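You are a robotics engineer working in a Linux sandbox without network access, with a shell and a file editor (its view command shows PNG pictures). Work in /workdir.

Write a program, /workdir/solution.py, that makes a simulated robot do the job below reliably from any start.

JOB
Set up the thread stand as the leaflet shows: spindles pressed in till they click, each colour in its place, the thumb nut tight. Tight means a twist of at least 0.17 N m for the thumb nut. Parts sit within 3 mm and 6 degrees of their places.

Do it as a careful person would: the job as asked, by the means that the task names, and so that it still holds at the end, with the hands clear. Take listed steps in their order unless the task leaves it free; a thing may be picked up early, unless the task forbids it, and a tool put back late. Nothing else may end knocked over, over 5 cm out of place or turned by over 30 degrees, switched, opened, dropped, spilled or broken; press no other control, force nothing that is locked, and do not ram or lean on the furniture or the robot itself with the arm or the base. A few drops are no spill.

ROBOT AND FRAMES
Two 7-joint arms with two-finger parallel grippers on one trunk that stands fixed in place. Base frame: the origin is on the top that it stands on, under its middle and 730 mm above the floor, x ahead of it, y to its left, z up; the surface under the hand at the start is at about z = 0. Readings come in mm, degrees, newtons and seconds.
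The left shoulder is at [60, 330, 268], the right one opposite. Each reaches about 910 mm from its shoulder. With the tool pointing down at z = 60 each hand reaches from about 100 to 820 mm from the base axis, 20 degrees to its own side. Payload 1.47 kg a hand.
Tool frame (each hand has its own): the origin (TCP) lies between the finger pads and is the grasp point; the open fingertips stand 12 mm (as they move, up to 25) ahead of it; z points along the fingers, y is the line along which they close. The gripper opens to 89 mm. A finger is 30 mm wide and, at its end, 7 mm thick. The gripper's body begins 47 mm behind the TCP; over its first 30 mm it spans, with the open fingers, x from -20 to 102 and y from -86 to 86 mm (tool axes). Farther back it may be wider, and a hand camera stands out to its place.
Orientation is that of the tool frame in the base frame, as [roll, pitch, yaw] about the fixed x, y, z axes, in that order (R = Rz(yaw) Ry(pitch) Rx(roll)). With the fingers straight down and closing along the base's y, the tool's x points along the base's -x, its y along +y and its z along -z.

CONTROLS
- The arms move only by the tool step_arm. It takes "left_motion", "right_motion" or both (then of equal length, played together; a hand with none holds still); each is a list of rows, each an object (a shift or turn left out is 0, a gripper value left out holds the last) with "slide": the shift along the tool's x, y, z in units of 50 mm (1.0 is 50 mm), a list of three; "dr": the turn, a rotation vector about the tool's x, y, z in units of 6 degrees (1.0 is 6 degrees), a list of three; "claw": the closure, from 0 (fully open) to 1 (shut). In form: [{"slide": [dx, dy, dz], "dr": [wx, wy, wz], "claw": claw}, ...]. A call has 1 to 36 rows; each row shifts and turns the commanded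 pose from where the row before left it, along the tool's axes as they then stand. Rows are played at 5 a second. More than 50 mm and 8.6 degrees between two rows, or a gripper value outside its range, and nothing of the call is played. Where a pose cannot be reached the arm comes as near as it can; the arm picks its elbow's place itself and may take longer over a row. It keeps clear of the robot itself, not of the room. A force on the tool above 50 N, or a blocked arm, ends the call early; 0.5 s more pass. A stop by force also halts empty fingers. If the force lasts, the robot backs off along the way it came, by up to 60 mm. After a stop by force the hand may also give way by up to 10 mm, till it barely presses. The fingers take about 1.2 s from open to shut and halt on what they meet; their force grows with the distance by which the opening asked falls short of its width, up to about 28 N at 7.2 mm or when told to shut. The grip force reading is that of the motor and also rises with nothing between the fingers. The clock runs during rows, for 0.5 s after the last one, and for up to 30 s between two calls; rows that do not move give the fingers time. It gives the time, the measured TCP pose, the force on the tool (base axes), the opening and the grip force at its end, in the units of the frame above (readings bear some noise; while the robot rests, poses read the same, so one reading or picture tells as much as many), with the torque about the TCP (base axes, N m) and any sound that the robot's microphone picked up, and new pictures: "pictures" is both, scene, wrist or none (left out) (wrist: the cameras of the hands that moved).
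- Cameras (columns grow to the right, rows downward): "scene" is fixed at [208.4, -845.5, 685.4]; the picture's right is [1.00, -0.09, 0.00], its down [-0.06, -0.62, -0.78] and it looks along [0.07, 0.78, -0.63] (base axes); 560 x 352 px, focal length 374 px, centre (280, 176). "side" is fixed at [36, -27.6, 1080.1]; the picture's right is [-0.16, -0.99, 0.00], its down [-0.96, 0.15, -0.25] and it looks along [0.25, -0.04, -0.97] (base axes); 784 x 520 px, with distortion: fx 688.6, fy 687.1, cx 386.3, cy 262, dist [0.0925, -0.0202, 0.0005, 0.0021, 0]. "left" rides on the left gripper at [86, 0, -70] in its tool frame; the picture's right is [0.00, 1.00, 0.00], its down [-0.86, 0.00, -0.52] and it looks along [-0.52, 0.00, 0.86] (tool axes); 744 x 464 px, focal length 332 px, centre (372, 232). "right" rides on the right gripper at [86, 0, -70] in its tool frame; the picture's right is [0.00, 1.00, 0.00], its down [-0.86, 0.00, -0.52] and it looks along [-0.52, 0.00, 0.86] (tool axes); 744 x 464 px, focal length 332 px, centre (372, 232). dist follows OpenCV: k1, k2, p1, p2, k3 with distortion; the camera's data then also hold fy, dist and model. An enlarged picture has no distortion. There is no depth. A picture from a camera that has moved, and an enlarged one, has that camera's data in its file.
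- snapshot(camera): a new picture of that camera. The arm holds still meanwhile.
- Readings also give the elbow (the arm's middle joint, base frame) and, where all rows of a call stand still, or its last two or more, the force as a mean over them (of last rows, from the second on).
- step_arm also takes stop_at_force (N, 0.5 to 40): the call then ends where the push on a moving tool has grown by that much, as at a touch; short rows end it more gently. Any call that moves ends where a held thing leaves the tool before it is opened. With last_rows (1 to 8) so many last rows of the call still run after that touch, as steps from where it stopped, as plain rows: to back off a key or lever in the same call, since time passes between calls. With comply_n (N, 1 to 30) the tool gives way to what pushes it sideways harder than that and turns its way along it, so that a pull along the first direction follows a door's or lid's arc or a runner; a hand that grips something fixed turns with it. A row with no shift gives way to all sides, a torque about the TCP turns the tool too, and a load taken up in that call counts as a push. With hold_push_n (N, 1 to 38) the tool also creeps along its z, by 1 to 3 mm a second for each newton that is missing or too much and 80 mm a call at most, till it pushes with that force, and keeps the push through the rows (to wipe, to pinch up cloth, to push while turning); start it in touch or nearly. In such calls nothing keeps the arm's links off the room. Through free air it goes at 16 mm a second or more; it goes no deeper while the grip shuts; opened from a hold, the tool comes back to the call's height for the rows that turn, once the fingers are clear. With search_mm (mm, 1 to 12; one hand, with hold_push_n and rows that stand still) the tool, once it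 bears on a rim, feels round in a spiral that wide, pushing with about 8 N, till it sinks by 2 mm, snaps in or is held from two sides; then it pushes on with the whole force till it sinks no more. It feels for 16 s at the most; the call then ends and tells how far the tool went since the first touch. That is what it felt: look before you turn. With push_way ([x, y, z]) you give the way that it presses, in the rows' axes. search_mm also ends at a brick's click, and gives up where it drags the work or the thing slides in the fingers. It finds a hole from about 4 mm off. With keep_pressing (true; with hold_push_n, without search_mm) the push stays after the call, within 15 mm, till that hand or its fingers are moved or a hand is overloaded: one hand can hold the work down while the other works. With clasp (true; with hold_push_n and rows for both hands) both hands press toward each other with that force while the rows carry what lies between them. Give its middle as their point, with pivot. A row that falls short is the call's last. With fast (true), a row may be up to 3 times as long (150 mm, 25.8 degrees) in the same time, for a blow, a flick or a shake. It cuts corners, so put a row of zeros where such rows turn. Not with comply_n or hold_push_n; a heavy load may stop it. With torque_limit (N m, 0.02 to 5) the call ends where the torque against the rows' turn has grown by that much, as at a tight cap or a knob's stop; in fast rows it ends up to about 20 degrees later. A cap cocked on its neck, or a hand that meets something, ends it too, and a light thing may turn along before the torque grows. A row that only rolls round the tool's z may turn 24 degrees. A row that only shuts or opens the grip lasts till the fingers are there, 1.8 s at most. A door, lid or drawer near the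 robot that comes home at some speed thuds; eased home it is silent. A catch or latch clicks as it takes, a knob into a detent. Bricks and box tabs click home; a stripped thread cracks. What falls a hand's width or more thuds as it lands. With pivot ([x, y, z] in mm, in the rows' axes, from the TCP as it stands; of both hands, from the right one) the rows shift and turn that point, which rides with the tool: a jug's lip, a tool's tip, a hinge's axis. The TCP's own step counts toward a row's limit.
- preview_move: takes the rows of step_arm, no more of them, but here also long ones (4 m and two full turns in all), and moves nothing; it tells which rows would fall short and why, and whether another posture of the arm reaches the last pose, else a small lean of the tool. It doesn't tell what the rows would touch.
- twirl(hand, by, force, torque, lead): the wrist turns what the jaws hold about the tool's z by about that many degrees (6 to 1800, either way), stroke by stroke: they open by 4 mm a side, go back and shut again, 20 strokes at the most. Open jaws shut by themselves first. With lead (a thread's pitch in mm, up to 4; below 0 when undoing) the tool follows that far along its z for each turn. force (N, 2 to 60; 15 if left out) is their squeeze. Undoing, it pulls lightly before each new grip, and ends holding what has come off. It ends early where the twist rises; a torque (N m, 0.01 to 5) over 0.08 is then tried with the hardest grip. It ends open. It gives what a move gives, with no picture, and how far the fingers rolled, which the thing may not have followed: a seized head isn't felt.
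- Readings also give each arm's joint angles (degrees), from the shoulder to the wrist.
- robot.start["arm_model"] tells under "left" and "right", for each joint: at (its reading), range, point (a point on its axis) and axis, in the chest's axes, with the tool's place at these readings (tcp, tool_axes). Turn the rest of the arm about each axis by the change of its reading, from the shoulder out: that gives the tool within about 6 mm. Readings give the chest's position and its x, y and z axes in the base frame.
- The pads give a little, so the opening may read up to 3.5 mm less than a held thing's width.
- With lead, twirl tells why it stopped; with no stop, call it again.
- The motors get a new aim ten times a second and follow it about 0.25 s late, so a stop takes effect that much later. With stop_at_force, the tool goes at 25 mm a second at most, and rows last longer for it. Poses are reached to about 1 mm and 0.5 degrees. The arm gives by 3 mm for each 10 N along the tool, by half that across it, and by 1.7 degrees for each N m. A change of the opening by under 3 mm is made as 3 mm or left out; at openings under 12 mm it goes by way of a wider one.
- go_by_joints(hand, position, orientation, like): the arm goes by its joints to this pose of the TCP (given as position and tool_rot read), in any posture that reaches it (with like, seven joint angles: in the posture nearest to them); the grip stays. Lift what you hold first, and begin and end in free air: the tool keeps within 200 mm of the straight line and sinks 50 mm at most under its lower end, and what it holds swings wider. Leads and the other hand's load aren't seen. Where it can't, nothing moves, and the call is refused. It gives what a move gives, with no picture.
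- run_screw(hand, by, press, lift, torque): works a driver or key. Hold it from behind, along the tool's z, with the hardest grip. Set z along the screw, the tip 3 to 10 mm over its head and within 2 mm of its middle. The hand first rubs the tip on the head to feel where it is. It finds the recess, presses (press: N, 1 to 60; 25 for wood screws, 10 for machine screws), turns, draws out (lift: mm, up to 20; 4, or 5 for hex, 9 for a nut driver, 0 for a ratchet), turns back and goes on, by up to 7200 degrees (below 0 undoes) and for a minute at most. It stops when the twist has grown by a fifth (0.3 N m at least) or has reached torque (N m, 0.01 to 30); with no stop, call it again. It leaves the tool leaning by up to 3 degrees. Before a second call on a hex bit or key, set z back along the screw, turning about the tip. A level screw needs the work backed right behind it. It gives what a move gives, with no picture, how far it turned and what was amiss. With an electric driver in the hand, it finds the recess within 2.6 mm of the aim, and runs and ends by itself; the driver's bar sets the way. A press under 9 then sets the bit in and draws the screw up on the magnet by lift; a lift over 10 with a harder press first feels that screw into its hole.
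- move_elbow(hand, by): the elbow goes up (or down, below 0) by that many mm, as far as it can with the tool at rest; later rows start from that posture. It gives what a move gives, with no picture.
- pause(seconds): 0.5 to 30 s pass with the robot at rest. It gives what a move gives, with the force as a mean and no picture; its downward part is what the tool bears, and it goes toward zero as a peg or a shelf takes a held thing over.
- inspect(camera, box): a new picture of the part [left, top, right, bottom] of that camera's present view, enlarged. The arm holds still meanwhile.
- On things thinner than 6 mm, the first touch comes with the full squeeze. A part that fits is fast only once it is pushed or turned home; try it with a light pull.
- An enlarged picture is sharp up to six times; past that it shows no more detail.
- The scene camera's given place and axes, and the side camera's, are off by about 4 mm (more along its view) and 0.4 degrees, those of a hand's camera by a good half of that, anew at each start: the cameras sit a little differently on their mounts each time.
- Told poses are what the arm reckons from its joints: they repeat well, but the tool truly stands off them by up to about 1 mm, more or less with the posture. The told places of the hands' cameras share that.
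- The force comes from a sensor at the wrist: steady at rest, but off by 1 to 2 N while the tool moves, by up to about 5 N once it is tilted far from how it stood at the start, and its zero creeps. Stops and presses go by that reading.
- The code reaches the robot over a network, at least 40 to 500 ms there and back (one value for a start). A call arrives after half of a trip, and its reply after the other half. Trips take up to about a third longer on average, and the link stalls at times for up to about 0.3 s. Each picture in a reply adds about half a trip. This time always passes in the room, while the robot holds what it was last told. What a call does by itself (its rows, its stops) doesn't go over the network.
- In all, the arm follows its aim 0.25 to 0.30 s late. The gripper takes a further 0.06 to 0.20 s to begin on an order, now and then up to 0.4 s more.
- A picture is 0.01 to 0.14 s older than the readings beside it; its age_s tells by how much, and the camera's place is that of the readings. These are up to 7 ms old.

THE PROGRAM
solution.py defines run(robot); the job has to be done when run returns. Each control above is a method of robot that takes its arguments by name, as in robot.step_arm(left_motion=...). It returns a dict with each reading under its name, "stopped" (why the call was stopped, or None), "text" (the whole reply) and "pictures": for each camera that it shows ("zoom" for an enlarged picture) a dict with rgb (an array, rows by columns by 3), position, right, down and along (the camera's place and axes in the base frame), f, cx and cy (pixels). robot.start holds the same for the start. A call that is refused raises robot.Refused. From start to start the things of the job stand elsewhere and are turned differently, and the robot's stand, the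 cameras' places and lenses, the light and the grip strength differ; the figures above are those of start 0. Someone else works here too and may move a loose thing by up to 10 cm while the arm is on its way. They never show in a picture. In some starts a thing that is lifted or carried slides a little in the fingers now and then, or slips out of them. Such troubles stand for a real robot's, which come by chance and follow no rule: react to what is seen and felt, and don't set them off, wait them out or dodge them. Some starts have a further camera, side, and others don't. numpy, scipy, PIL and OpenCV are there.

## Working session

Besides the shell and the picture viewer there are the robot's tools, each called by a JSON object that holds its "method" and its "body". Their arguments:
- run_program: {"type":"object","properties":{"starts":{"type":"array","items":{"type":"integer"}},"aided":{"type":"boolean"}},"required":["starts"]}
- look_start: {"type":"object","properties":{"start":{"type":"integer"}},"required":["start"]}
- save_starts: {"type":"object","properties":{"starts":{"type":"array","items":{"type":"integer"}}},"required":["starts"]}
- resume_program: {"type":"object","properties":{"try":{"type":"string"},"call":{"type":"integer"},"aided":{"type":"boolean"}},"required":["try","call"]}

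Start 0 reads:
time: 0.0
left_position: [351.8, 172.4, 367.9]
left_tool_rot: [179.9, -0.1, -180.0]
left_force: [0.0, 0.0, 0.0]
left_wrist_torque: [0.0, 0.0, 0.0]
left_opening: 88.8
left_grip_force: 0.0
left_joint angles: [60.0, -30.7, -22.5, 119.8, -11.3, 89.1, -139.4]
left_elbow: [23.0, 434.1, 545.1]
right_position: [374.0, -116.1, 342.7]
right_tool_rot: [-180.0, 0.0, -180.0]
right_force: [0.0, 0.0, 0.0]
right_wrist_torque: [0.0, 0.0, 0.0]
right_opening: 88.8
right_grip_force: 0.0
right_joint angles: [61.3, -20.9, -22.0, 117.2, -7.7, 82.4, -138.4]
right_elbow: [49.0, -390.9, 559.1]
chest position: [0.3, -0.3, 268.0]
chest axes: [[1.0, 0.0, 0.0], [0.0, 1.0, 0.0], [0.0, 0.0, 1.0]]
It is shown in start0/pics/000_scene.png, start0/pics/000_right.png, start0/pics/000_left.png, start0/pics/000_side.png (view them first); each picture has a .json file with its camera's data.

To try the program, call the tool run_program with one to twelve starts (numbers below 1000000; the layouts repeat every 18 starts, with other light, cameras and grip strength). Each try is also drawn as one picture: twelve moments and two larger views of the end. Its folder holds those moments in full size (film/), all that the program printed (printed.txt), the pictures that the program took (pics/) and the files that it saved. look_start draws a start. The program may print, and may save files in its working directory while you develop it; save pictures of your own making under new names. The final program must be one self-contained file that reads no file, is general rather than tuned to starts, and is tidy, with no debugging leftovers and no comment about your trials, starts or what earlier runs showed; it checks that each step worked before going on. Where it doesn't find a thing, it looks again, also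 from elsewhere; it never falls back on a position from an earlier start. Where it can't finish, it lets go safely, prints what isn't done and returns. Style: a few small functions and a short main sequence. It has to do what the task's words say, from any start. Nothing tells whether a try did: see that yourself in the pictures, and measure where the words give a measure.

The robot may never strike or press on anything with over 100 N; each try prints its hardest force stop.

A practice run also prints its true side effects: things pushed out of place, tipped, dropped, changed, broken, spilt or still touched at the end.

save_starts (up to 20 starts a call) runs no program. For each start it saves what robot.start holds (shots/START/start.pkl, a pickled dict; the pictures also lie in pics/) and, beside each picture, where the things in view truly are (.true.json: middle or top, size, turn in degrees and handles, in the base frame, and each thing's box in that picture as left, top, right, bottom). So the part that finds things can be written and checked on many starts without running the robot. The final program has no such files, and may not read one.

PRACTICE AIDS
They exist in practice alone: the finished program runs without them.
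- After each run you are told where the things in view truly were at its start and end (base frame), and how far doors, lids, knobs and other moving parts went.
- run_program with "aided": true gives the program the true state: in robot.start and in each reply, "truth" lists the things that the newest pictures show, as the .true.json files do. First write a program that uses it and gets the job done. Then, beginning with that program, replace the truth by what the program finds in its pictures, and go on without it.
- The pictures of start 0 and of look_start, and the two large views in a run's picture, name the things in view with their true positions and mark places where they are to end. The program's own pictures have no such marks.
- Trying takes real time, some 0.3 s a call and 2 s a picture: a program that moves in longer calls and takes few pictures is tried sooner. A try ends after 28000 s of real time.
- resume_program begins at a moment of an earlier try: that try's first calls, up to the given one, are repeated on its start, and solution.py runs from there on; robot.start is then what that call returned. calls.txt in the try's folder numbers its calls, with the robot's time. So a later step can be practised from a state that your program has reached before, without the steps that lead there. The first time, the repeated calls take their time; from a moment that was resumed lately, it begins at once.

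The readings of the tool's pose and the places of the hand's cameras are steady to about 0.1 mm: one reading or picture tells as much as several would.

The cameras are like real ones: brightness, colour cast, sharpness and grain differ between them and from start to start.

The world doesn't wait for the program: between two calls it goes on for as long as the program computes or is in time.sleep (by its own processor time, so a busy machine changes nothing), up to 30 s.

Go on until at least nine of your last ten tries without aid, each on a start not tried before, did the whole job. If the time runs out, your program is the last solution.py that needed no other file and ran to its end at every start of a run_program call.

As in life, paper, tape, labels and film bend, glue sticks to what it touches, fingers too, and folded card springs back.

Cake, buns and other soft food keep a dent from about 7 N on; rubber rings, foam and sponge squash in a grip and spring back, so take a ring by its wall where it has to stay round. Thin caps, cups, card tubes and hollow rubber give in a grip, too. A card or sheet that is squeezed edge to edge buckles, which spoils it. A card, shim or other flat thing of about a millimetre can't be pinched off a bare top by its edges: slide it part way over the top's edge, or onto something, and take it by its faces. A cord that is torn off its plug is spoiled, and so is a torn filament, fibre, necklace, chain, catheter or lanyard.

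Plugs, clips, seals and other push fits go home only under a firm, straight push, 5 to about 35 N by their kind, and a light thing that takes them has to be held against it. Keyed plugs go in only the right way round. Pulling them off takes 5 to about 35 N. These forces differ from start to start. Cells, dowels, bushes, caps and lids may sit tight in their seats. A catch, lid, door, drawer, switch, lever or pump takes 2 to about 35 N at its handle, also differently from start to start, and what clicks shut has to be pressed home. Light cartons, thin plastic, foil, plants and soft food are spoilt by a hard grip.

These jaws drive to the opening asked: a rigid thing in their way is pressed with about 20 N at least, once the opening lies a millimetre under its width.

```bash
cd /workdir && ls -laR . | head -50 && cat start0/pics/*.json; nproc; free -g
```

```text
.:
total 16
drwxr-xr-x  4 agent agent 4096 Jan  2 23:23 .
drwxr-xr-x 22 root  root  4096 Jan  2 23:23 ..
drwxr-xr-x  2 agent agent 4096 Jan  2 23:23 pics
drwxr-xr-x  3 agent agent 4096 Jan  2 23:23 start0

./pics:
total 8
drwxr-xr-x 2 agent agent 4096 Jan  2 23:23 .
drwxr-xr-x 4 agent agent 4096 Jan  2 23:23 ..

./start0:
total 12
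drwxr-xr-x 3 agent agent 4096 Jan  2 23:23 .
drwxr-xr-x 4 agent agent 4096 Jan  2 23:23 ..
drwxr-xr-x 2 agent agent 4096 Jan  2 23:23 pics

./start0/pics:
total 1884
drwxr-xr-x 2 agent agent   4096 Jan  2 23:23 .
drwxr-xr-x 3 agent agent   4096 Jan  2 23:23 ..
-rw-r--r-- 1 agent agent    192 Jan  1  1970 000_left.json
-rw-r--r-- 1 agent agent 444322 Jan  1  1970 000_left.png
-rw-r--r-- 1 agent agent    195 Jan  1  1970 000_right.json
-rw-r--r-- 1 agent agent 545778 Jan  1  1970 000_right.png
-rw-r--r-- 1 agent agent    194 Jan  1  1970 000_scene.json
-rw-r--r-- 1 agent agent 307315 Jan  1  1970 000_scene.png
-rw-r--r-- 1 agent agent    274 Jan  1  1970 000_side.json
-rw-r--r-- 1 agent agent 597470 Jan  1  1970 000_side.png
{"position": [266.0, 171.2, 438.7], "right": [-0.0013, 1.0, 0.0006], "down": [0.8568, 0.0008, 0.5155], "along": [0.5155, 0.0012, -0.8568], "f": 332.4, "cx": 372.0, "cy": 232.0, "age_s": 0.139}{"position": [290.1, -117.1, 414.2], "right": [-0.0013, 1.0, -0.0009], "down": [0.8565, 0.0016, 0.5161], "along": [0.5161, -0.0002, -0.8565], "f": 332.4, "cx": 372.0, "cy": 232.0, "age_s": 0.139}{"position": [208.4, -845.5, 685.4], "right": [0.996, -0.0894, 0.0], "down": [-0.0559, -0.6232, -0.7801], "along": [0.0697, 0.777, -0.6257], "f": 373.9, "cx": 280.0, "cy": 176.0, "age_s": 0.118}{"position": [36.0, -27.6, 1080.1], "right": [-0.1591, -0.9873, 0.0], "down": [-0.9561, 0.1541, -0.2494], "along": [0.2463, -0.0397, -0.9684], "f": 688.6, "cx": 386.3, "cy": 262.0, "fy": 687.1, "dist": [0.0925, -0.0202, 0.0005, 0.0021, 0], "model": "radial", "age_s": 0.111}2
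               total        used        free      shared  buff/cache   available
Mem:               3           0           3           0           0           3
Swap:              0           0           0
```

View /workdir/start0/pics/000_scene.png

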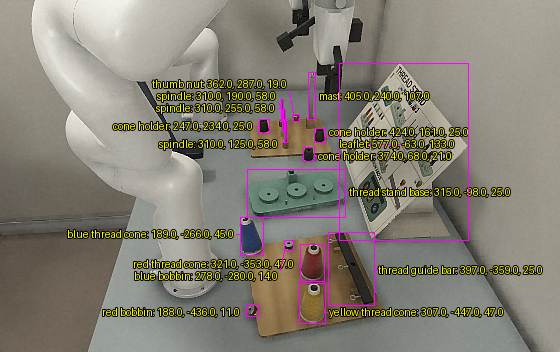

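View /workdir/start0/pics/000_right.png

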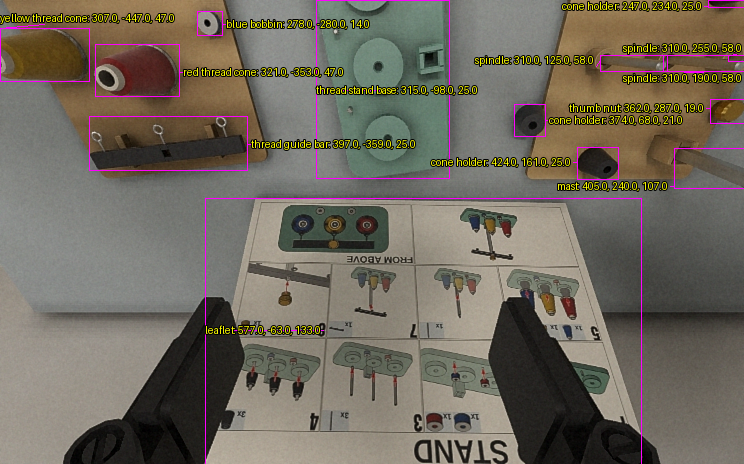

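View /workdir/start0/pics/000_left.png

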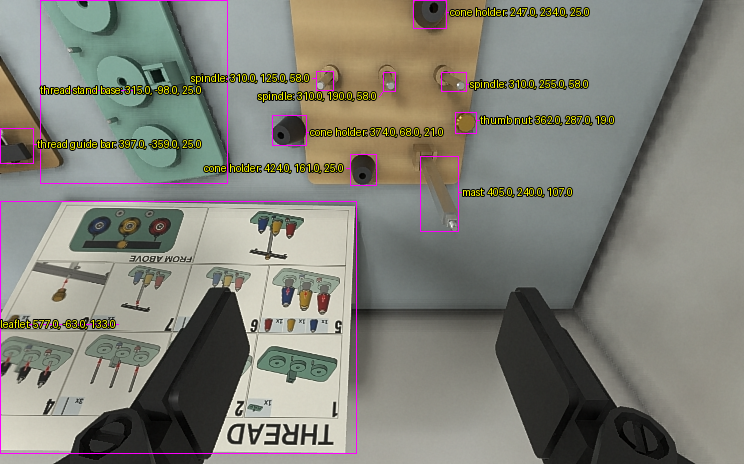

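View /workdir/start0/pics/000_side.png

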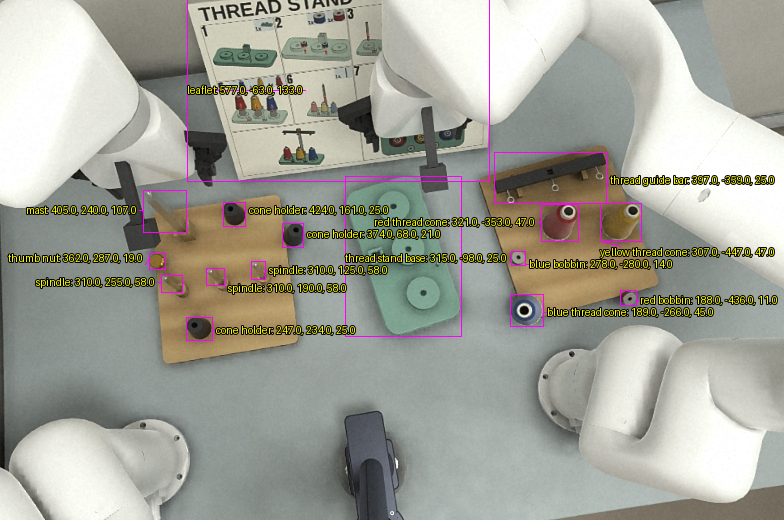

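{"method": "save_starts", "body": {"starts": [0,1,2,3,4,5,6,7,8,9,10,11,12,13,14,15,16,17]}}

```text
shots/0: start.pkl, pics/000_scene.true.json, pics/000_right.true.json, pics/000_left.true.json, pics/000_side.true.json
shots/1: start.pkl, pics/000_scene.true.json, pics/000_right.true.json, pics/000_left.true.json, pics/000_side.true.json
shots/2: start.pkl, pics/000_scene.true.json, pics/000_right.true.json, pics/000_left.true.json, pics/000_side.true.json
shots/3: start.pkl, pics/000_scene.true.json, pics/000_right.true.json, pics/000_left.true.json, pics/000_side.true.json
shots/4: start.pkl, pics/000_scene.true.json, pics/000_right.true.json, pics/000_left.true.json, pics/000_side.true.json
shots/5: start.pkl, pics/000_scene.true.json, pics/000_right.true.json, pics/000_left.true.json, pics/000_side.true.json
shots/6: start.pkl, pics/000_scene.true.json, pics/000_right.true.json, pics/000_left.true.json, pics/000_side.true.json
shots/7: start.pkl, pics/000_scene.true.json, pics/000_right.true.json, pics/000_left.true.json, pics/000_side.true.json
shots/8: start.pkl, pics/000_scene.true.json, pics/000_right.true.json, pics/000_left.true.json, pics/000_side.true.json
shots/9: start.pkl, pics/000_scene.true.json, pics/000_right.true.json, pics/000_left.true.json, pics/000_side.true.json
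shots/10: start.pkl, pics/000_scene.true.json, pics/000_right.true.json, pics/000_left.true.json, pics/000_side.true.json
shots/11: start.pkl, pics/000_scene.true.json, pics/000_right.true.json, pics/000_left.true.json, pics/000_side.true.json
shots/12: start.pkl, pics/000_scene.true.json, pics/000_right.true.json, pics/000_left.true.json, pics/000_side.true.json
shots/13: start.pkl, pics/000_scene.true.json, pics/000_right.true.json, pics/000_left.true.json, pics/000_side.true.json
shots/14: start.pkl, pics/000_scene.true.json, pics/000_right.true.json, pics/000_left.true.json, pics/000_side.true.json
shots/15: start.pkl, pics/000_scene.true.json, pics/000_right.true.json, pics/000_left.true.json, pics/000_side.true.json
shots/16: start.pkl, pics/000_scene.true.json, pics/000_right.true.json, pics/000_left.true.json, pics/000_side.true.json
shots/17: start.pkl, pics/000_scene.true.json, pics/000_right.true.json, pics/000_left.true.json, pics/000_side.true.json
```

```bash
cd /workdir && ls shots/0 shots/0/pics; cat shots/0/pics/000_side.true.json; echo; python3 -c "
import pickle
d=pickle.load(open('shots/0/start.pkl','rb'))
for k,v in d.items():
    if k!='pictures': print(k,':',v)
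for k,v in d['pictures'].items():
    print(k,{a:(b if a!='rgb' else b.shape) for a,b in v.items()})
"; python3 -V; pip list 2>/dev/null
```

```text
shots/0:
pics
start.pkl

shots/0/pics:
000_left.json
000_left.png
000_left.true.json
000_right.json
000_right.png
000_right.true.json
000_scene.json
000_scene.png
000_scene.true.json
000_side.json
000_side.png
000_side.true.json
{"time_s": 0.0, "things": [{"name": "thread stand base", "centre": [315.0, -98.0, 25.0], "size": [250.0, 124.0, 50.0], "yaw": 9.0, "tilt": 0, "foot_top_z": [0.0, 50.0], "box": [345, 176, 461, 336]}, {"name": "cone holder", "centre": [374.0, 68.0, 21.0], "size": [34.0, 32.0, 34.0], "yaw": -92.0, "tilt": 16, "foot_top_z": [0.0, 42.0], "box": [282, 223, 303, 247]}, {"name": "red thread cone", "centre": [321.0, -353.0, 47.0], "size": [50.0, 50.0, 78.0], "yaw": 18.0, "tilt": 0, "foot_top_z": [8.0, 86.0], "box": [541, 204, 578, 241]}, {"name": "cone holder", "centre": [424.0, 161.0, 25.0], "size": [34.0, 32.0, 34.0], "yaw": 49.0, "tilt": 0, "foot_top_z": [8.0, 42.0], "box": [223, 202, 245, 226]}, {"name": "yellow thread cone", "centre": [307.0, -447.0, 47.0], "size": [50.0, 50.0, 78.0], "yaw": -84.0, "tilt": 0, "foot_top_z": [8.0, 86.0], "box": [600, 203, 641, 241]}, {"name": "cone holder", "centre": [247.0, 234.0, 25.0], "size": [34.0, 32.0, 34.0], "yaw": -112.0, "tilt": 0, "foot_top_z": [8.0, 42.0], "box": [186, 317, 212, 340]}, {"name": "blue thread cone", "centre": [189.0, -266.0, 45.0], "size": [50.0, 50.0, 78.0], "yaw": -175.0, "tilt": 17, "foot_top_z": [-2.0, 92.0], "box": [510, 294, 543, 326]}, {"name": "red bobbin", "centre": [188.0, -436.0, 11.0], "size": [21.0, 21.0, 12.0], "yaw": 166.0, "tilt": 34, "foot_top_z": [-2.0, 23.0], "box": [620, 290, 636, 305]}, {"name": "blue bobbin", "centre": [278.0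, -280.0, 14.0], "size": [21.0, 21.0, 12.0], "yaw": 57.0, "tilt": 0, "foot_top_z": [8.0, 20.0], "box": [511, 251, 525, 265]}, {"name": "mast", "centre": [405.0, 240.0, 107.0], "size": [12.0, 12.0, 198.0], "yaw": -90.0, "tilt": 0, "foot_top_z": [8.0, 206.0], "box": [143, 190, 186, 232]}, {"name": "thread guide bar", "centre": [397.0, -359.0, 25.0], "size": [184.0, 43.0, 9.0], "yaw": -84.0, "tilt": 0, "foot_top_z": [20.0, 29.0], "box": [494, 152, 606, 203]}, {"name": "spindle", "centre": [310.0, 255.0, 58.0], "size": [8.0, 8.0, 100.0], "yaw": -90.0, "tilt": 0, "foot_top_z": [8.0, 108.0], "box": [161, 275, 182, 292]}, {"name": "spindle", "centre": [310.0, 190.0, 58.0], "size": [8.0, 8.0, 100.0], "yaw": -90.0, "tilt": 0, "foot_top_z": [8.0, 108.0], "box": [206, 268, 224, 285]}, {"name": "spindle", "centre": [310.0, 125.0, 58.0], "size": [8.0, 8.0, 100.0], "yaw": -90.0, "tilt": 0, "foot_top_z": [8.0, 108.0], "box": [251, 261, 265, 279]}, {"name": "thumb nut", "centre": [362.0, 287.0, 19.0], "size": [23.0, 23.0, 21.0], "yaw": -64.0, "tilt": 0, "foot_top_z": [8.0, 29.0], "box": [149, 253, 165, 269]}, {"name": "leaflet", "centre": [577.0, -63.0, 133.0], "size": [420.0, 193.0, 265.0], "yaw": -91.0, "tilt": 0, "foot_top_z": [0.0, 265.0], "box": [187, -3, 489, 181]}]}
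stopped : None
text : time: 0.0
left_position: [351.8, 172.4, 367.9]
left_tool_rot: [179.9, -0.1, -180.0]
left_force: [0.0, 0.0, 0.0]
left_wrist_torque: [0.0, 0.0, 0.0]
left_opening: 88.8
left_grip_force: 0.0
left_joint angles: [60.0, -30.7, -22.5, 119.8, -11.3, 89.1, -139.4]
left_elbow: [23.0, 434.1, 545.1]
right_position: [374.0, -116.1, 342.7]
right_tool_rot: [-180.0, 0.0, -180.0]
right_force: [0.0, 0.0, 0.0]
right_wrist_torque: [0.0, 0.0, 0.0]
right_opening: 88.8
right_grip_force: 0.0
right_joint angles: [61.3, -20.9, -22.0, 117.2, -7.7, 82.4, -138.4]
right_elbow: [49.0, -390.9, 559.1]
chest position: [0.3, -0.3, 268.0]
chest axes: [[1.0, 0.0, 0.0], [0.0, 1.0, 0.0], [0.0, 0.0, 1.0]]
time : 0.0
left_position : [351.8, 172.4, 367.9]
left_tool_rot : [179.9, -0.1, -180.0]
left_force : [0.0, 0.0, 0.0]
left_wrist_torque : [0.0, 0.0, 0.0]
left_opening : 88.8
left_grip_force : 0.0
left_joint angles : [60.0, -30.7, -22.5, 119.8, -11.3, 89.1, -139.4]
left_elbow : [23.0, 434.1, 545.1]
right_position : [374.0, -116.1, 342.7]
right_tool_rot : [-180.0, 0.0, -180.0]
right_force : [0.0, 0.0, 0.0]
right_wrist_torque : [0.0, 0.0, 0.0]
right_opening : 88.8
right_grip_force : 0.0
right_joint angles : [61.3, -20.9, -22.0, 117.2, -7.7, 82.4, -138.4]
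right_elbow : [49.0, -390.9, 559.1]
chest position : [0.3, -0.3, 268.0]
chest axes : [[1.0, 0.0, 0.0], [0.0, 1.0, 0.0], [0.0, 0.0, 1.0]]
arm_model : {'left': {'at': [60.01, -30.71, -22.52, 119.75, -11.29, 89.12, -139.41], 'range': [[-175.0, 175.0], [-116.0, 118.0], [-175.0, 175.0], [-3.0, 181.0], [-175.0, 175.0], [-95.0, 178.0], [-175.0, 175.0]], 'point': [[60.0, 330.0, 0.0], [60.0, 330.0, 0.0], [-14.8, 459.6, 251.9], [23.5, 433.5, 276.7], [294.4, 221.4, 346.9], [294.4, 221.4, 346.9], [352.0, 172.1, 249.7]], 'axis': [[0.0, 0.0, -1.0], [0.8661, 0.4999, 0.0], [0.2553, -0.4423, -0.8598], [0.6355, 0.747, -0.1956], [-0.7593, 0.6505, 0.0171], [0.6506, 0.7594, 0.0002], [0.0011, -0.0013, 1.0]], 'slides': [False, False, False, False, False, False, False], 'tcp': [351.8, 172.3, 99.9], 'tool_axes': [[-1.0, -0.0001, 0.0011], [-0.0001, 1.0, 0.0013], [-0.0011, 0.0013, -1.0]]}, 'right': {'at': [61.27, -20.87, -21.99, 117.18, -7.73, 82.39, -138.37], 'range': [[-175.0, 175.0], [-116.0, 118.0], [-175.0, 175.0], [-3.0, 181.0], [-175.0, 175.0], [-95.0, 178.0], [-175.0, 175.0]], 'point': [[60.0, -330.0, 0.0], [60.0, -330.0, 0.0], [9.8, -421.5, 273.8], [48.9, -391.1, 291.2], [317.2, -166.6, 321.7], [317.2, -166.6, 321.7], [374.0, -116.1, 224.6]], 'axis': [[0.0, 0.0, 1.0], [-0.8769, 0.4807, 0.0], [-0.1712, -0.3124, 0.9344], [-0.6449, 0.7525, 0.1334], [0.7408, 0.6584, -0.1331], [-0.6643, 0.7475, 0.0001], [-0.0005, -0.0003, -1.0]], 'slides': [False, False, False, False, False, False, False], 'tcp': [373.9, -116.2, 74.9], 'tool_axes': [[-1.0, -0.0001, 0.0005], [-0.0001, 1.0, -0.0003], [-0.0005, -0.0003, -1.0]]}}
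scene {'position': array([ 208.4, -845.5,  685.4]), 'right': array([ 0.996 , -0.0894,  0.    ]), 'down': array([-0.0559, -0.6232, -0.7801]), 'along': array([ 0.0697,  0.777 , -0.6257]), 'f': 373.9, 'cx': 280.0, 'cy': 176.0, 'age_s': 0.118, 'rgb': (352, 560, 3)}
right {'position': array([ 290.1, -117.1,  414.2]), 'right': array([-1.3e-03,  1.0e+00, -9.0e-04]), 'down': array([0.8565, 0.0016, 0.5161]), 'along': array([ 5.161e-01, -2.000e-04, -8.565e-01]), 'f': 332.4, 'cx': 372.0, 'cy': 232.0, 'age_s': 0.139, 'rgb': (464, 744, 3)}
left {'position': array([266. , 171.2, 438.7]), 'right': array([-1.3e-03,  1.0e+00,  6.0e-04]), 'down': array([8.568e-01, 8.000e-04, 5.155e-01]), 'along': array([ 0.5155,  0.0012, -0.8568]), 'f': 332.4, 'cx': 372.0, 'cy': 232.0, 'age_s': 0.139, 'rgb': (464, 744, 3)}
side {'position': array([  36. ,  -27.6, 1080.1]), 'right': array([-0.1591, -0.9873,  0.    ]), 'down': array([-0.9561,  0.1541, -0.2494]), 'along': array([ 0.2463, -0.0397, -0.9684]), 'f': 688.6, 'cx': 386.3, 'cy': 262.0, 'fy': 687.1, 'dist': array([ 0.0925, -0.0202,  0.0005,  0.0021,  0.    ]), 'model': 'radial', 'age_s': 0.111, 'rgb': (520, 784, 3)}
Python 3.13.15
```

```bash
cd /workdir && mkdir -p tools view && cat > tools/summ.py <<'E'
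import json,glob,pickle,sys
def truth(s):
    out={}
    for f in glob.glob(f'shots/{s}/pics/*.true.json'):
        for t in json.load(open(f))['things']:
            out[(t['name'],tuple(t['centre']))]=t
    return sorted(out.values(),key=lambda t:t['name'])
if __name__=='__main__':
  for s in map(int,sys.argv[1:]):
    d=pickle.load(open(f'shots/{s}/start.pkl','rb'))
    print('==',s,d['left_position'],d['right_position'],d['chest position'],list(d['pictures']))
    for t in truth(s):
        print('  ',t['name'][:18].ljust(18),*[int(v) for v in t['centre']],'|',*[int(v) for v in t['size']],'|',int(t['yaw']),t['tilt'], [k for k in t if k not in('name','centre','size','yaw','tilt','foot_top_z','box')] or '')
E
python3 tools/summ.py 1 2 3 4 5 6
python3 - <<'E'
import pickle,cv2,numpy as np
print(cv2.__version__)
import scipy;print(scipy.__version__,np.__version__)
ims=[]
for s in range(18):
    d=pickle.load(open(f'shots/{s}/start.pkl','rb'))
    print(s,{k:(v['rgb'].shape[:2],v['position'].round().tolist(),v['f']) for k,v in d['pictures'].items() if k!='left'})
    im=cv2.resize(d['pictures']['side']['rgb'],(660,438)).copy()
    cv2.putText(im,str(s),(10,30),0,1,(255,0,0),2)
    ims.append(im)
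for j in range(2):
    cv2.imwrite(f'view/side{j}.png',np.vstack([np.hstack(ims[j*9+i*3:j*9+i*3+3]) for i in range(3)])[:,:,::-1])
E
```

```text
== 1 [336.1, 201.5, 371.4] [461.3, -40.7, 360.1] [-0.3, -0.0, 268.2] ['scene', 'right', 'left', 'side']
   blue bobbin        305 -290 14 | 21 21 12 | -77 0 
   blue thread cone   234 -226 44 | 50 50 78 | -103 14 
   cone holder        456 231 25 | 34 32 34 | -146 0 
   cone holder        237 226 23 | 34 32 34 | 25 28 
   cone holder        308 229 25 | 34 32 34 | 18 0 
   leaflet            630 -35 133 | 420 193 265 | -90 0 
   mast               447 273 107 | 12 12 198 | -85 0 
   red bobbin         389 -315 14 | 21 21 12 | 57 0 
   red thread cone    382 -231 47 | 50 50 78 | 160 0 
   spindle            352 280 58 | 8 8 100 | -85 0 
   spindle            357 216 58 | 8 8 100 | -85 0 
   spindle            362 151 58 | 8 8 100 | -85 0 
   thread guide bar   461 -300 25 | 184 43 9 | -83 0 
   thread stand base  291 -27 25 | 250 124 50 | -21 0 
   thumb nut          307 300 19 | 23 23 21 | -1 0 
   yellow thread cone 249 -408 44 | 50 50 78 | -93 16 
== 2 [371.0, 125.3, 356.9] [362.9, -147.1, 334.8] [0.1, -0.1, 267.9] ['scene', 'right', 'left', 'side']
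   blue bobbin        210 -411 14 | 21 21 12 | -128 0 
   blue thread cone   322 -264 47 | 50 50 78 | -97 0 
   cone holder        463 261 21 | 34 32 34 | 38 16 
   cone holder        253 87 25 | 34 32 34 | 114 0 
   cone holder        270 246 25 | 34 32 34 | -108 0 
   leaflet            580 -85 133 | 420 193 265 | -90 0 
   mast               400 226 107 | 12 12 198 | -94 0 
   red bobbin         256 -332 14 | 21 21 12 | 8 0 
   red thread cone    200 -247 45 | 50 50 78 | 7 18 
   spindle            306 247 58 | 8 8 100 | -94 0 
   spindle            302 183 58 | 8 8 100 | -94 0 
   spindle            297 118 58 | 8 8 100 | -94 0 
   thread guide bar   411 -354 25 | 184 43 9 | -97 0 
   thread stand base  242 -98 25 | 250 124 50 | 172 0 
   thumb nut          395 139 19 | 23 23 21 | 85 0 
   yellow thread cone 188 -322 44 | 50 50 78 | -97 15 
== 3 [348.8, 177.0, 356.8] [380.2, -95.3, 342.5] [0.0, 0.2, 268.0] ['scene', 'right', 'left', 'side']
   blue bobbin        191 -284 10 | 21 21 12 | 71 28 
   blue thread cone   308 -305 47 | 50 50 78 | -103 0 
   cone holder        436 259 25 | 34 32 34 | -66 0 
   cone holder        183 256 21 | 34 32 34 | -166 17 
   cone holder        345 167 25 | 34 32 34 | -5 0 
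   leaflet            578 -75 133 | 420 193 265 | -90 0 
   mast               402 214 107 | 12 12 198 | -93 0 
   red bobbin         205 -449 14 | 21 21 12 | 11 0 
   red thread cone    290 -381 47 | 50 50 78 | -103 0 
   spindle            308 234 58 | 8 8 100 | -93 0 
   spindle            304 169 58 | 8 8 100 | -93 0 
   spindle            301 104 58 | 8 8 100 | -93 0 
   thread guide bar   387 -403 25 | 184 43 9 | -103 0 
   thread stand base  326 -93 25 | 250 124 50 | 39 0 
   thumb nut          441 165 19 | 23 23 21 | 45 0 
   yellow thread cone 273 -457 47 | 50 50 78 | -103 0 
== 4 [351.4, 476.8, 372.0] [549.5, -330.9, 215.3] [0.1, 0.0, 268.0] ['scene', 'right', 'left', 'side']
   blue bobbin        266 -337 14 | 21 21 12 | 14 0 
   blue thread cone   166 -168 47 | 50 50 78 | -30 0 
   cone holder        161 356 25 | 34 32 34 | 23 0 
   cone holder        395 267 25 | 34 32 34 | 144 0 
   cone holder        309 332 25 | 34 32 34 | 167 0 
   mast               348 346 107 | 12 12 198 | -87 0 
   parts board        275 -260 10 | 220 250 20 | -90 0 
   red bobbin         219 -336 14 | 21 21 12 | -91 0 
   red thread cone    260 -260 47 | 50 50 78 | -90 0 
   spindle            253 356 58 | 8 8 100 | -87 0 
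   spindle            256 291 58 | 8 8 100 | -87 0 
   spindle            259 226 58 | 8 8 100 | -87 0 
   thread guide bar   360 -260 25 | 184 43 9 | -90 0 
   thread stand base  196 25 25 | 250 124 50 | -117 0 
   thumb nut          312 212 19 | 23 23 21 | 9 0 
   yellow thread cone 155 -367 45 | 50 50 78 | -2 17 
== 5 [395.3, 240.5, 294.8] [379.3, -97.4, 293.6] [0.2, 0.2, 268.0] ['scene', 'right', 'left', 'side']
   blue bobbin        238 -340 14 | 21 21 12 | -102 0 
   blue thread cone   282 -242 47 | 50 50 78 | 34 0 
   cone holder        433 223 25 | 34 32 34 | 175 0 
   cone holder        448 172 22 | 34 32 34 | -13 20 
   cone holder        207 270 25 | 34 32 34 | -56 0 
   leaflet            580 -85 133 | 420 193 265 | -90 0 
   mast               394 246 107 | 12 12 198 | -92 0 
   red bobbin         194 -349 14 | 21 21 12 | 33 0 
   red thread cone    321 -337 47 | 50 50 78 | -115 0 
   spindle            300 265 58 | 8 8 100 | -92 0 
   spindle            297 201 58 | 8 8 100 | -92 0 
   spindle            295 136 58 | 8 8 100 | -92 0 
   thread guide bar   399 -333 25 | 184 43 9 | -84 0 
   thread stand base  308 -30 25 | 250 124 50 | -8 0 
   thumb nut          410 109 19 | 23 23 21 | -30 0 
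   yellow thread cone 309 -421 47 | 50 50 78 | -84 0 
== 6 [346.0, 183.0, 358.7] [384.7, -73.5, 356.9] [0.1, -0.0, 268.0] ['scene', 'right', 'left', 'side']
   blue bobbin        317 -290 14 | 21 21 12 | 114 0 
   blue thread cone   405 -259 47 | 50 50 78 | -61 0 
   cone holder        233 247 21 | 34 32 34 | 90 17 
   cone holder        412 190 25 | 34 32 34 | -74 0 
   cone holder        438 281 25 | 34 32 34 | 170 0 
   mast               453 240 107 | 12 12 198 | -91 0 
   parts board        373 191 21 | 210 250 42 | -91 0 
   red bobbin         237 -415 6 | 21 21 12 | 76 0 
   red thread cone    305 -415 47 | 50 50 78 | -171 0 
   spindle            358 256 58 | 8 8 100 | -91 0 
   spindle            358 191 58 | 8 8 100 | -91 0 
   spindle            357 126 58 | 8 8 100 | -91 0 
   thread guide bar   473 -363 25 | 184 43 9 | -91 0 
   thread stand base  358 -35 25 | 250 124 50 | -169 0 
   thumb nut          432 104 19 | 23 23 21 | 59 0 
   yellow thread cone 407 -373 47 | 50 50 78 | 11 0 
4.12.0
1.16.1 2.3.5
0 {'scene': ((352, 560), [208.0, -846.0, 685.0], 373.9), 'right': ((464, 744), [290.0, -117.0, 414.0], 332.4), 'side': ((520, 784), [36.0, -28.0, 1080.0], 688.6)}
1 {'scene': ((352, 560), [106.0, -809.0, 626.0], 362.6), 'right': ((464, 744), [378.0, -41.0, 431.0], 332.4), 'side': ((520, 784), [113.0, -11.0, 1058.0], 636.2)}
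2 {'scene': ((352, 560), [120.0, -784.0, 776.0], 434.2), 'right': ((464, 744), [279.0, -148.0, 406.0], 332.4), 'side': ((520, 784), [-35.0, -241.0, 1059.0], 674.9)}
3 {'scene': ((352, 560), [-166.0, 359.0, 916.0], 375.0), 'right': ((464, 744), [296.0, -96.0, 414.0], 332.4), 'side': ((520, 784), [560.0, -246.0, 1052.0], 593.8)}
4 {'scene': ((352, 560), [253.0, -525.0, 944.0], 346.4), 'right': ((464, 744), [466.0, -332.0, 286.0], 332.4), 'side': ((520, 784), [-109.0, 85.0, 1067.0], 636.1)}
5 {'scene': ((352, 560), [147.0, -990.0, 975.0], 483.6), 'right': ((464, 744), [296.0, -98.0, 364.0], 332.4), 'side': ((520, 784), [-48.0, -69.0, 996.0], 688.6)}
6 {'scene': ((352, 560), [523.0, -654.0, 828.0], 317.7), 'right': ((464, 744), [301.0, -74.0, 428.0], 332.4), 'side': ((520, 784), [-23.0, -28.0, 1005.0], 688.6)}
7 {'scene': ((352, 560), [-58.0, -82.0, 1041.0], 415.8), 'right': ((464, 744), [466.0, -331.0, 386.0], 332.4), 'side': ((520, 784), [528.0, -372.0, 1372.0], 648.3)}
8 {'scene': ((352, 560), [363.0, -955.0, 979.0], 483.6), 'right': ((464, 744), [378.0, -21.0, 416.0], 332.4), 'side': ((520, 784), [-49.0, -44.0, 1034.0], 688.6)}
9 {'scene': ((352, 560), [383.0, -818.0, 655.0], 356.3), 'right': ((464, 744), [349.0, -166.0, 366.0], 332.4), 'side': ((520, 784), [0.0, 107.0, 1009.0], 548.6)}
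10 {'scene': ((352, 560), [633.0, -778.0, 707.0], 426.6), 'right': ((464, 744), [336.0, -195.0, 334.0], 332.4), 'side': ((520, 784), [-70.0, 9.0, 1067.0], 688.6)}
11 {'scene': ((352, 560), [-122.0, 274.0, 902.0], 469.5), 'right': ((464, 744), [293.0, -109.0, 422.0], 332.4), 'side': ((520, 784), [512.0, -161.0, 1046.0], 568.9)}
12 {'scene': ((352, 560), [195.0, -859.0, 747.0], 400.7), 'right': ((464, 744), [337.0, -194.0, 345.0], 332.4), 'side': ((520, 784), [-216.0, -1279.0, 422.0], 688.6)}
13 {'scene': ((352, 560), [357.0, -879.0, 1072.0], 452.3), 'right': ((464, 744), [378.0, -25.0, 401.0], 332.4), 'side': ((520, 784), [19.0, -32.0, 1097.0], 555.2)}
14 {'scene': ((352, 560), [-204.0, 317.0, 858.0], 483.6), 'right': ((464, 744), [295.0, -100.0, 360.0], 332.4), 'side': ((520, 784), [261.0, -350.0, 1400.0], 628.6)}
15 {'scene': ((352, 560), [-95.0, 8.0, 789.0], 267.1), 'right': ((464, 744), [306.0, 34.0, 432.0], 332.4), 'side': ((520, 784), [132.0, 84.0, 1114.0], 688.6)}
16 {'scene': ((352, 560), [126.0, -691.0, 765.0], 425.0), 'right': ((464, 744), [305.0, -51.0, 436.0], 332.4), 'side': ((520, 784), [-26.0, 8.0, 1057.0], 642.6)}
17 {'scene': ((352, 560), [-72.0, -566.0, 888.0], 398.8), 'right': ((464, 744), [350.0, -330.0, 428.0], 332.4), 'side': ((520, 784), [526.0, 103.0, 1034.0], 651.3)}
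```

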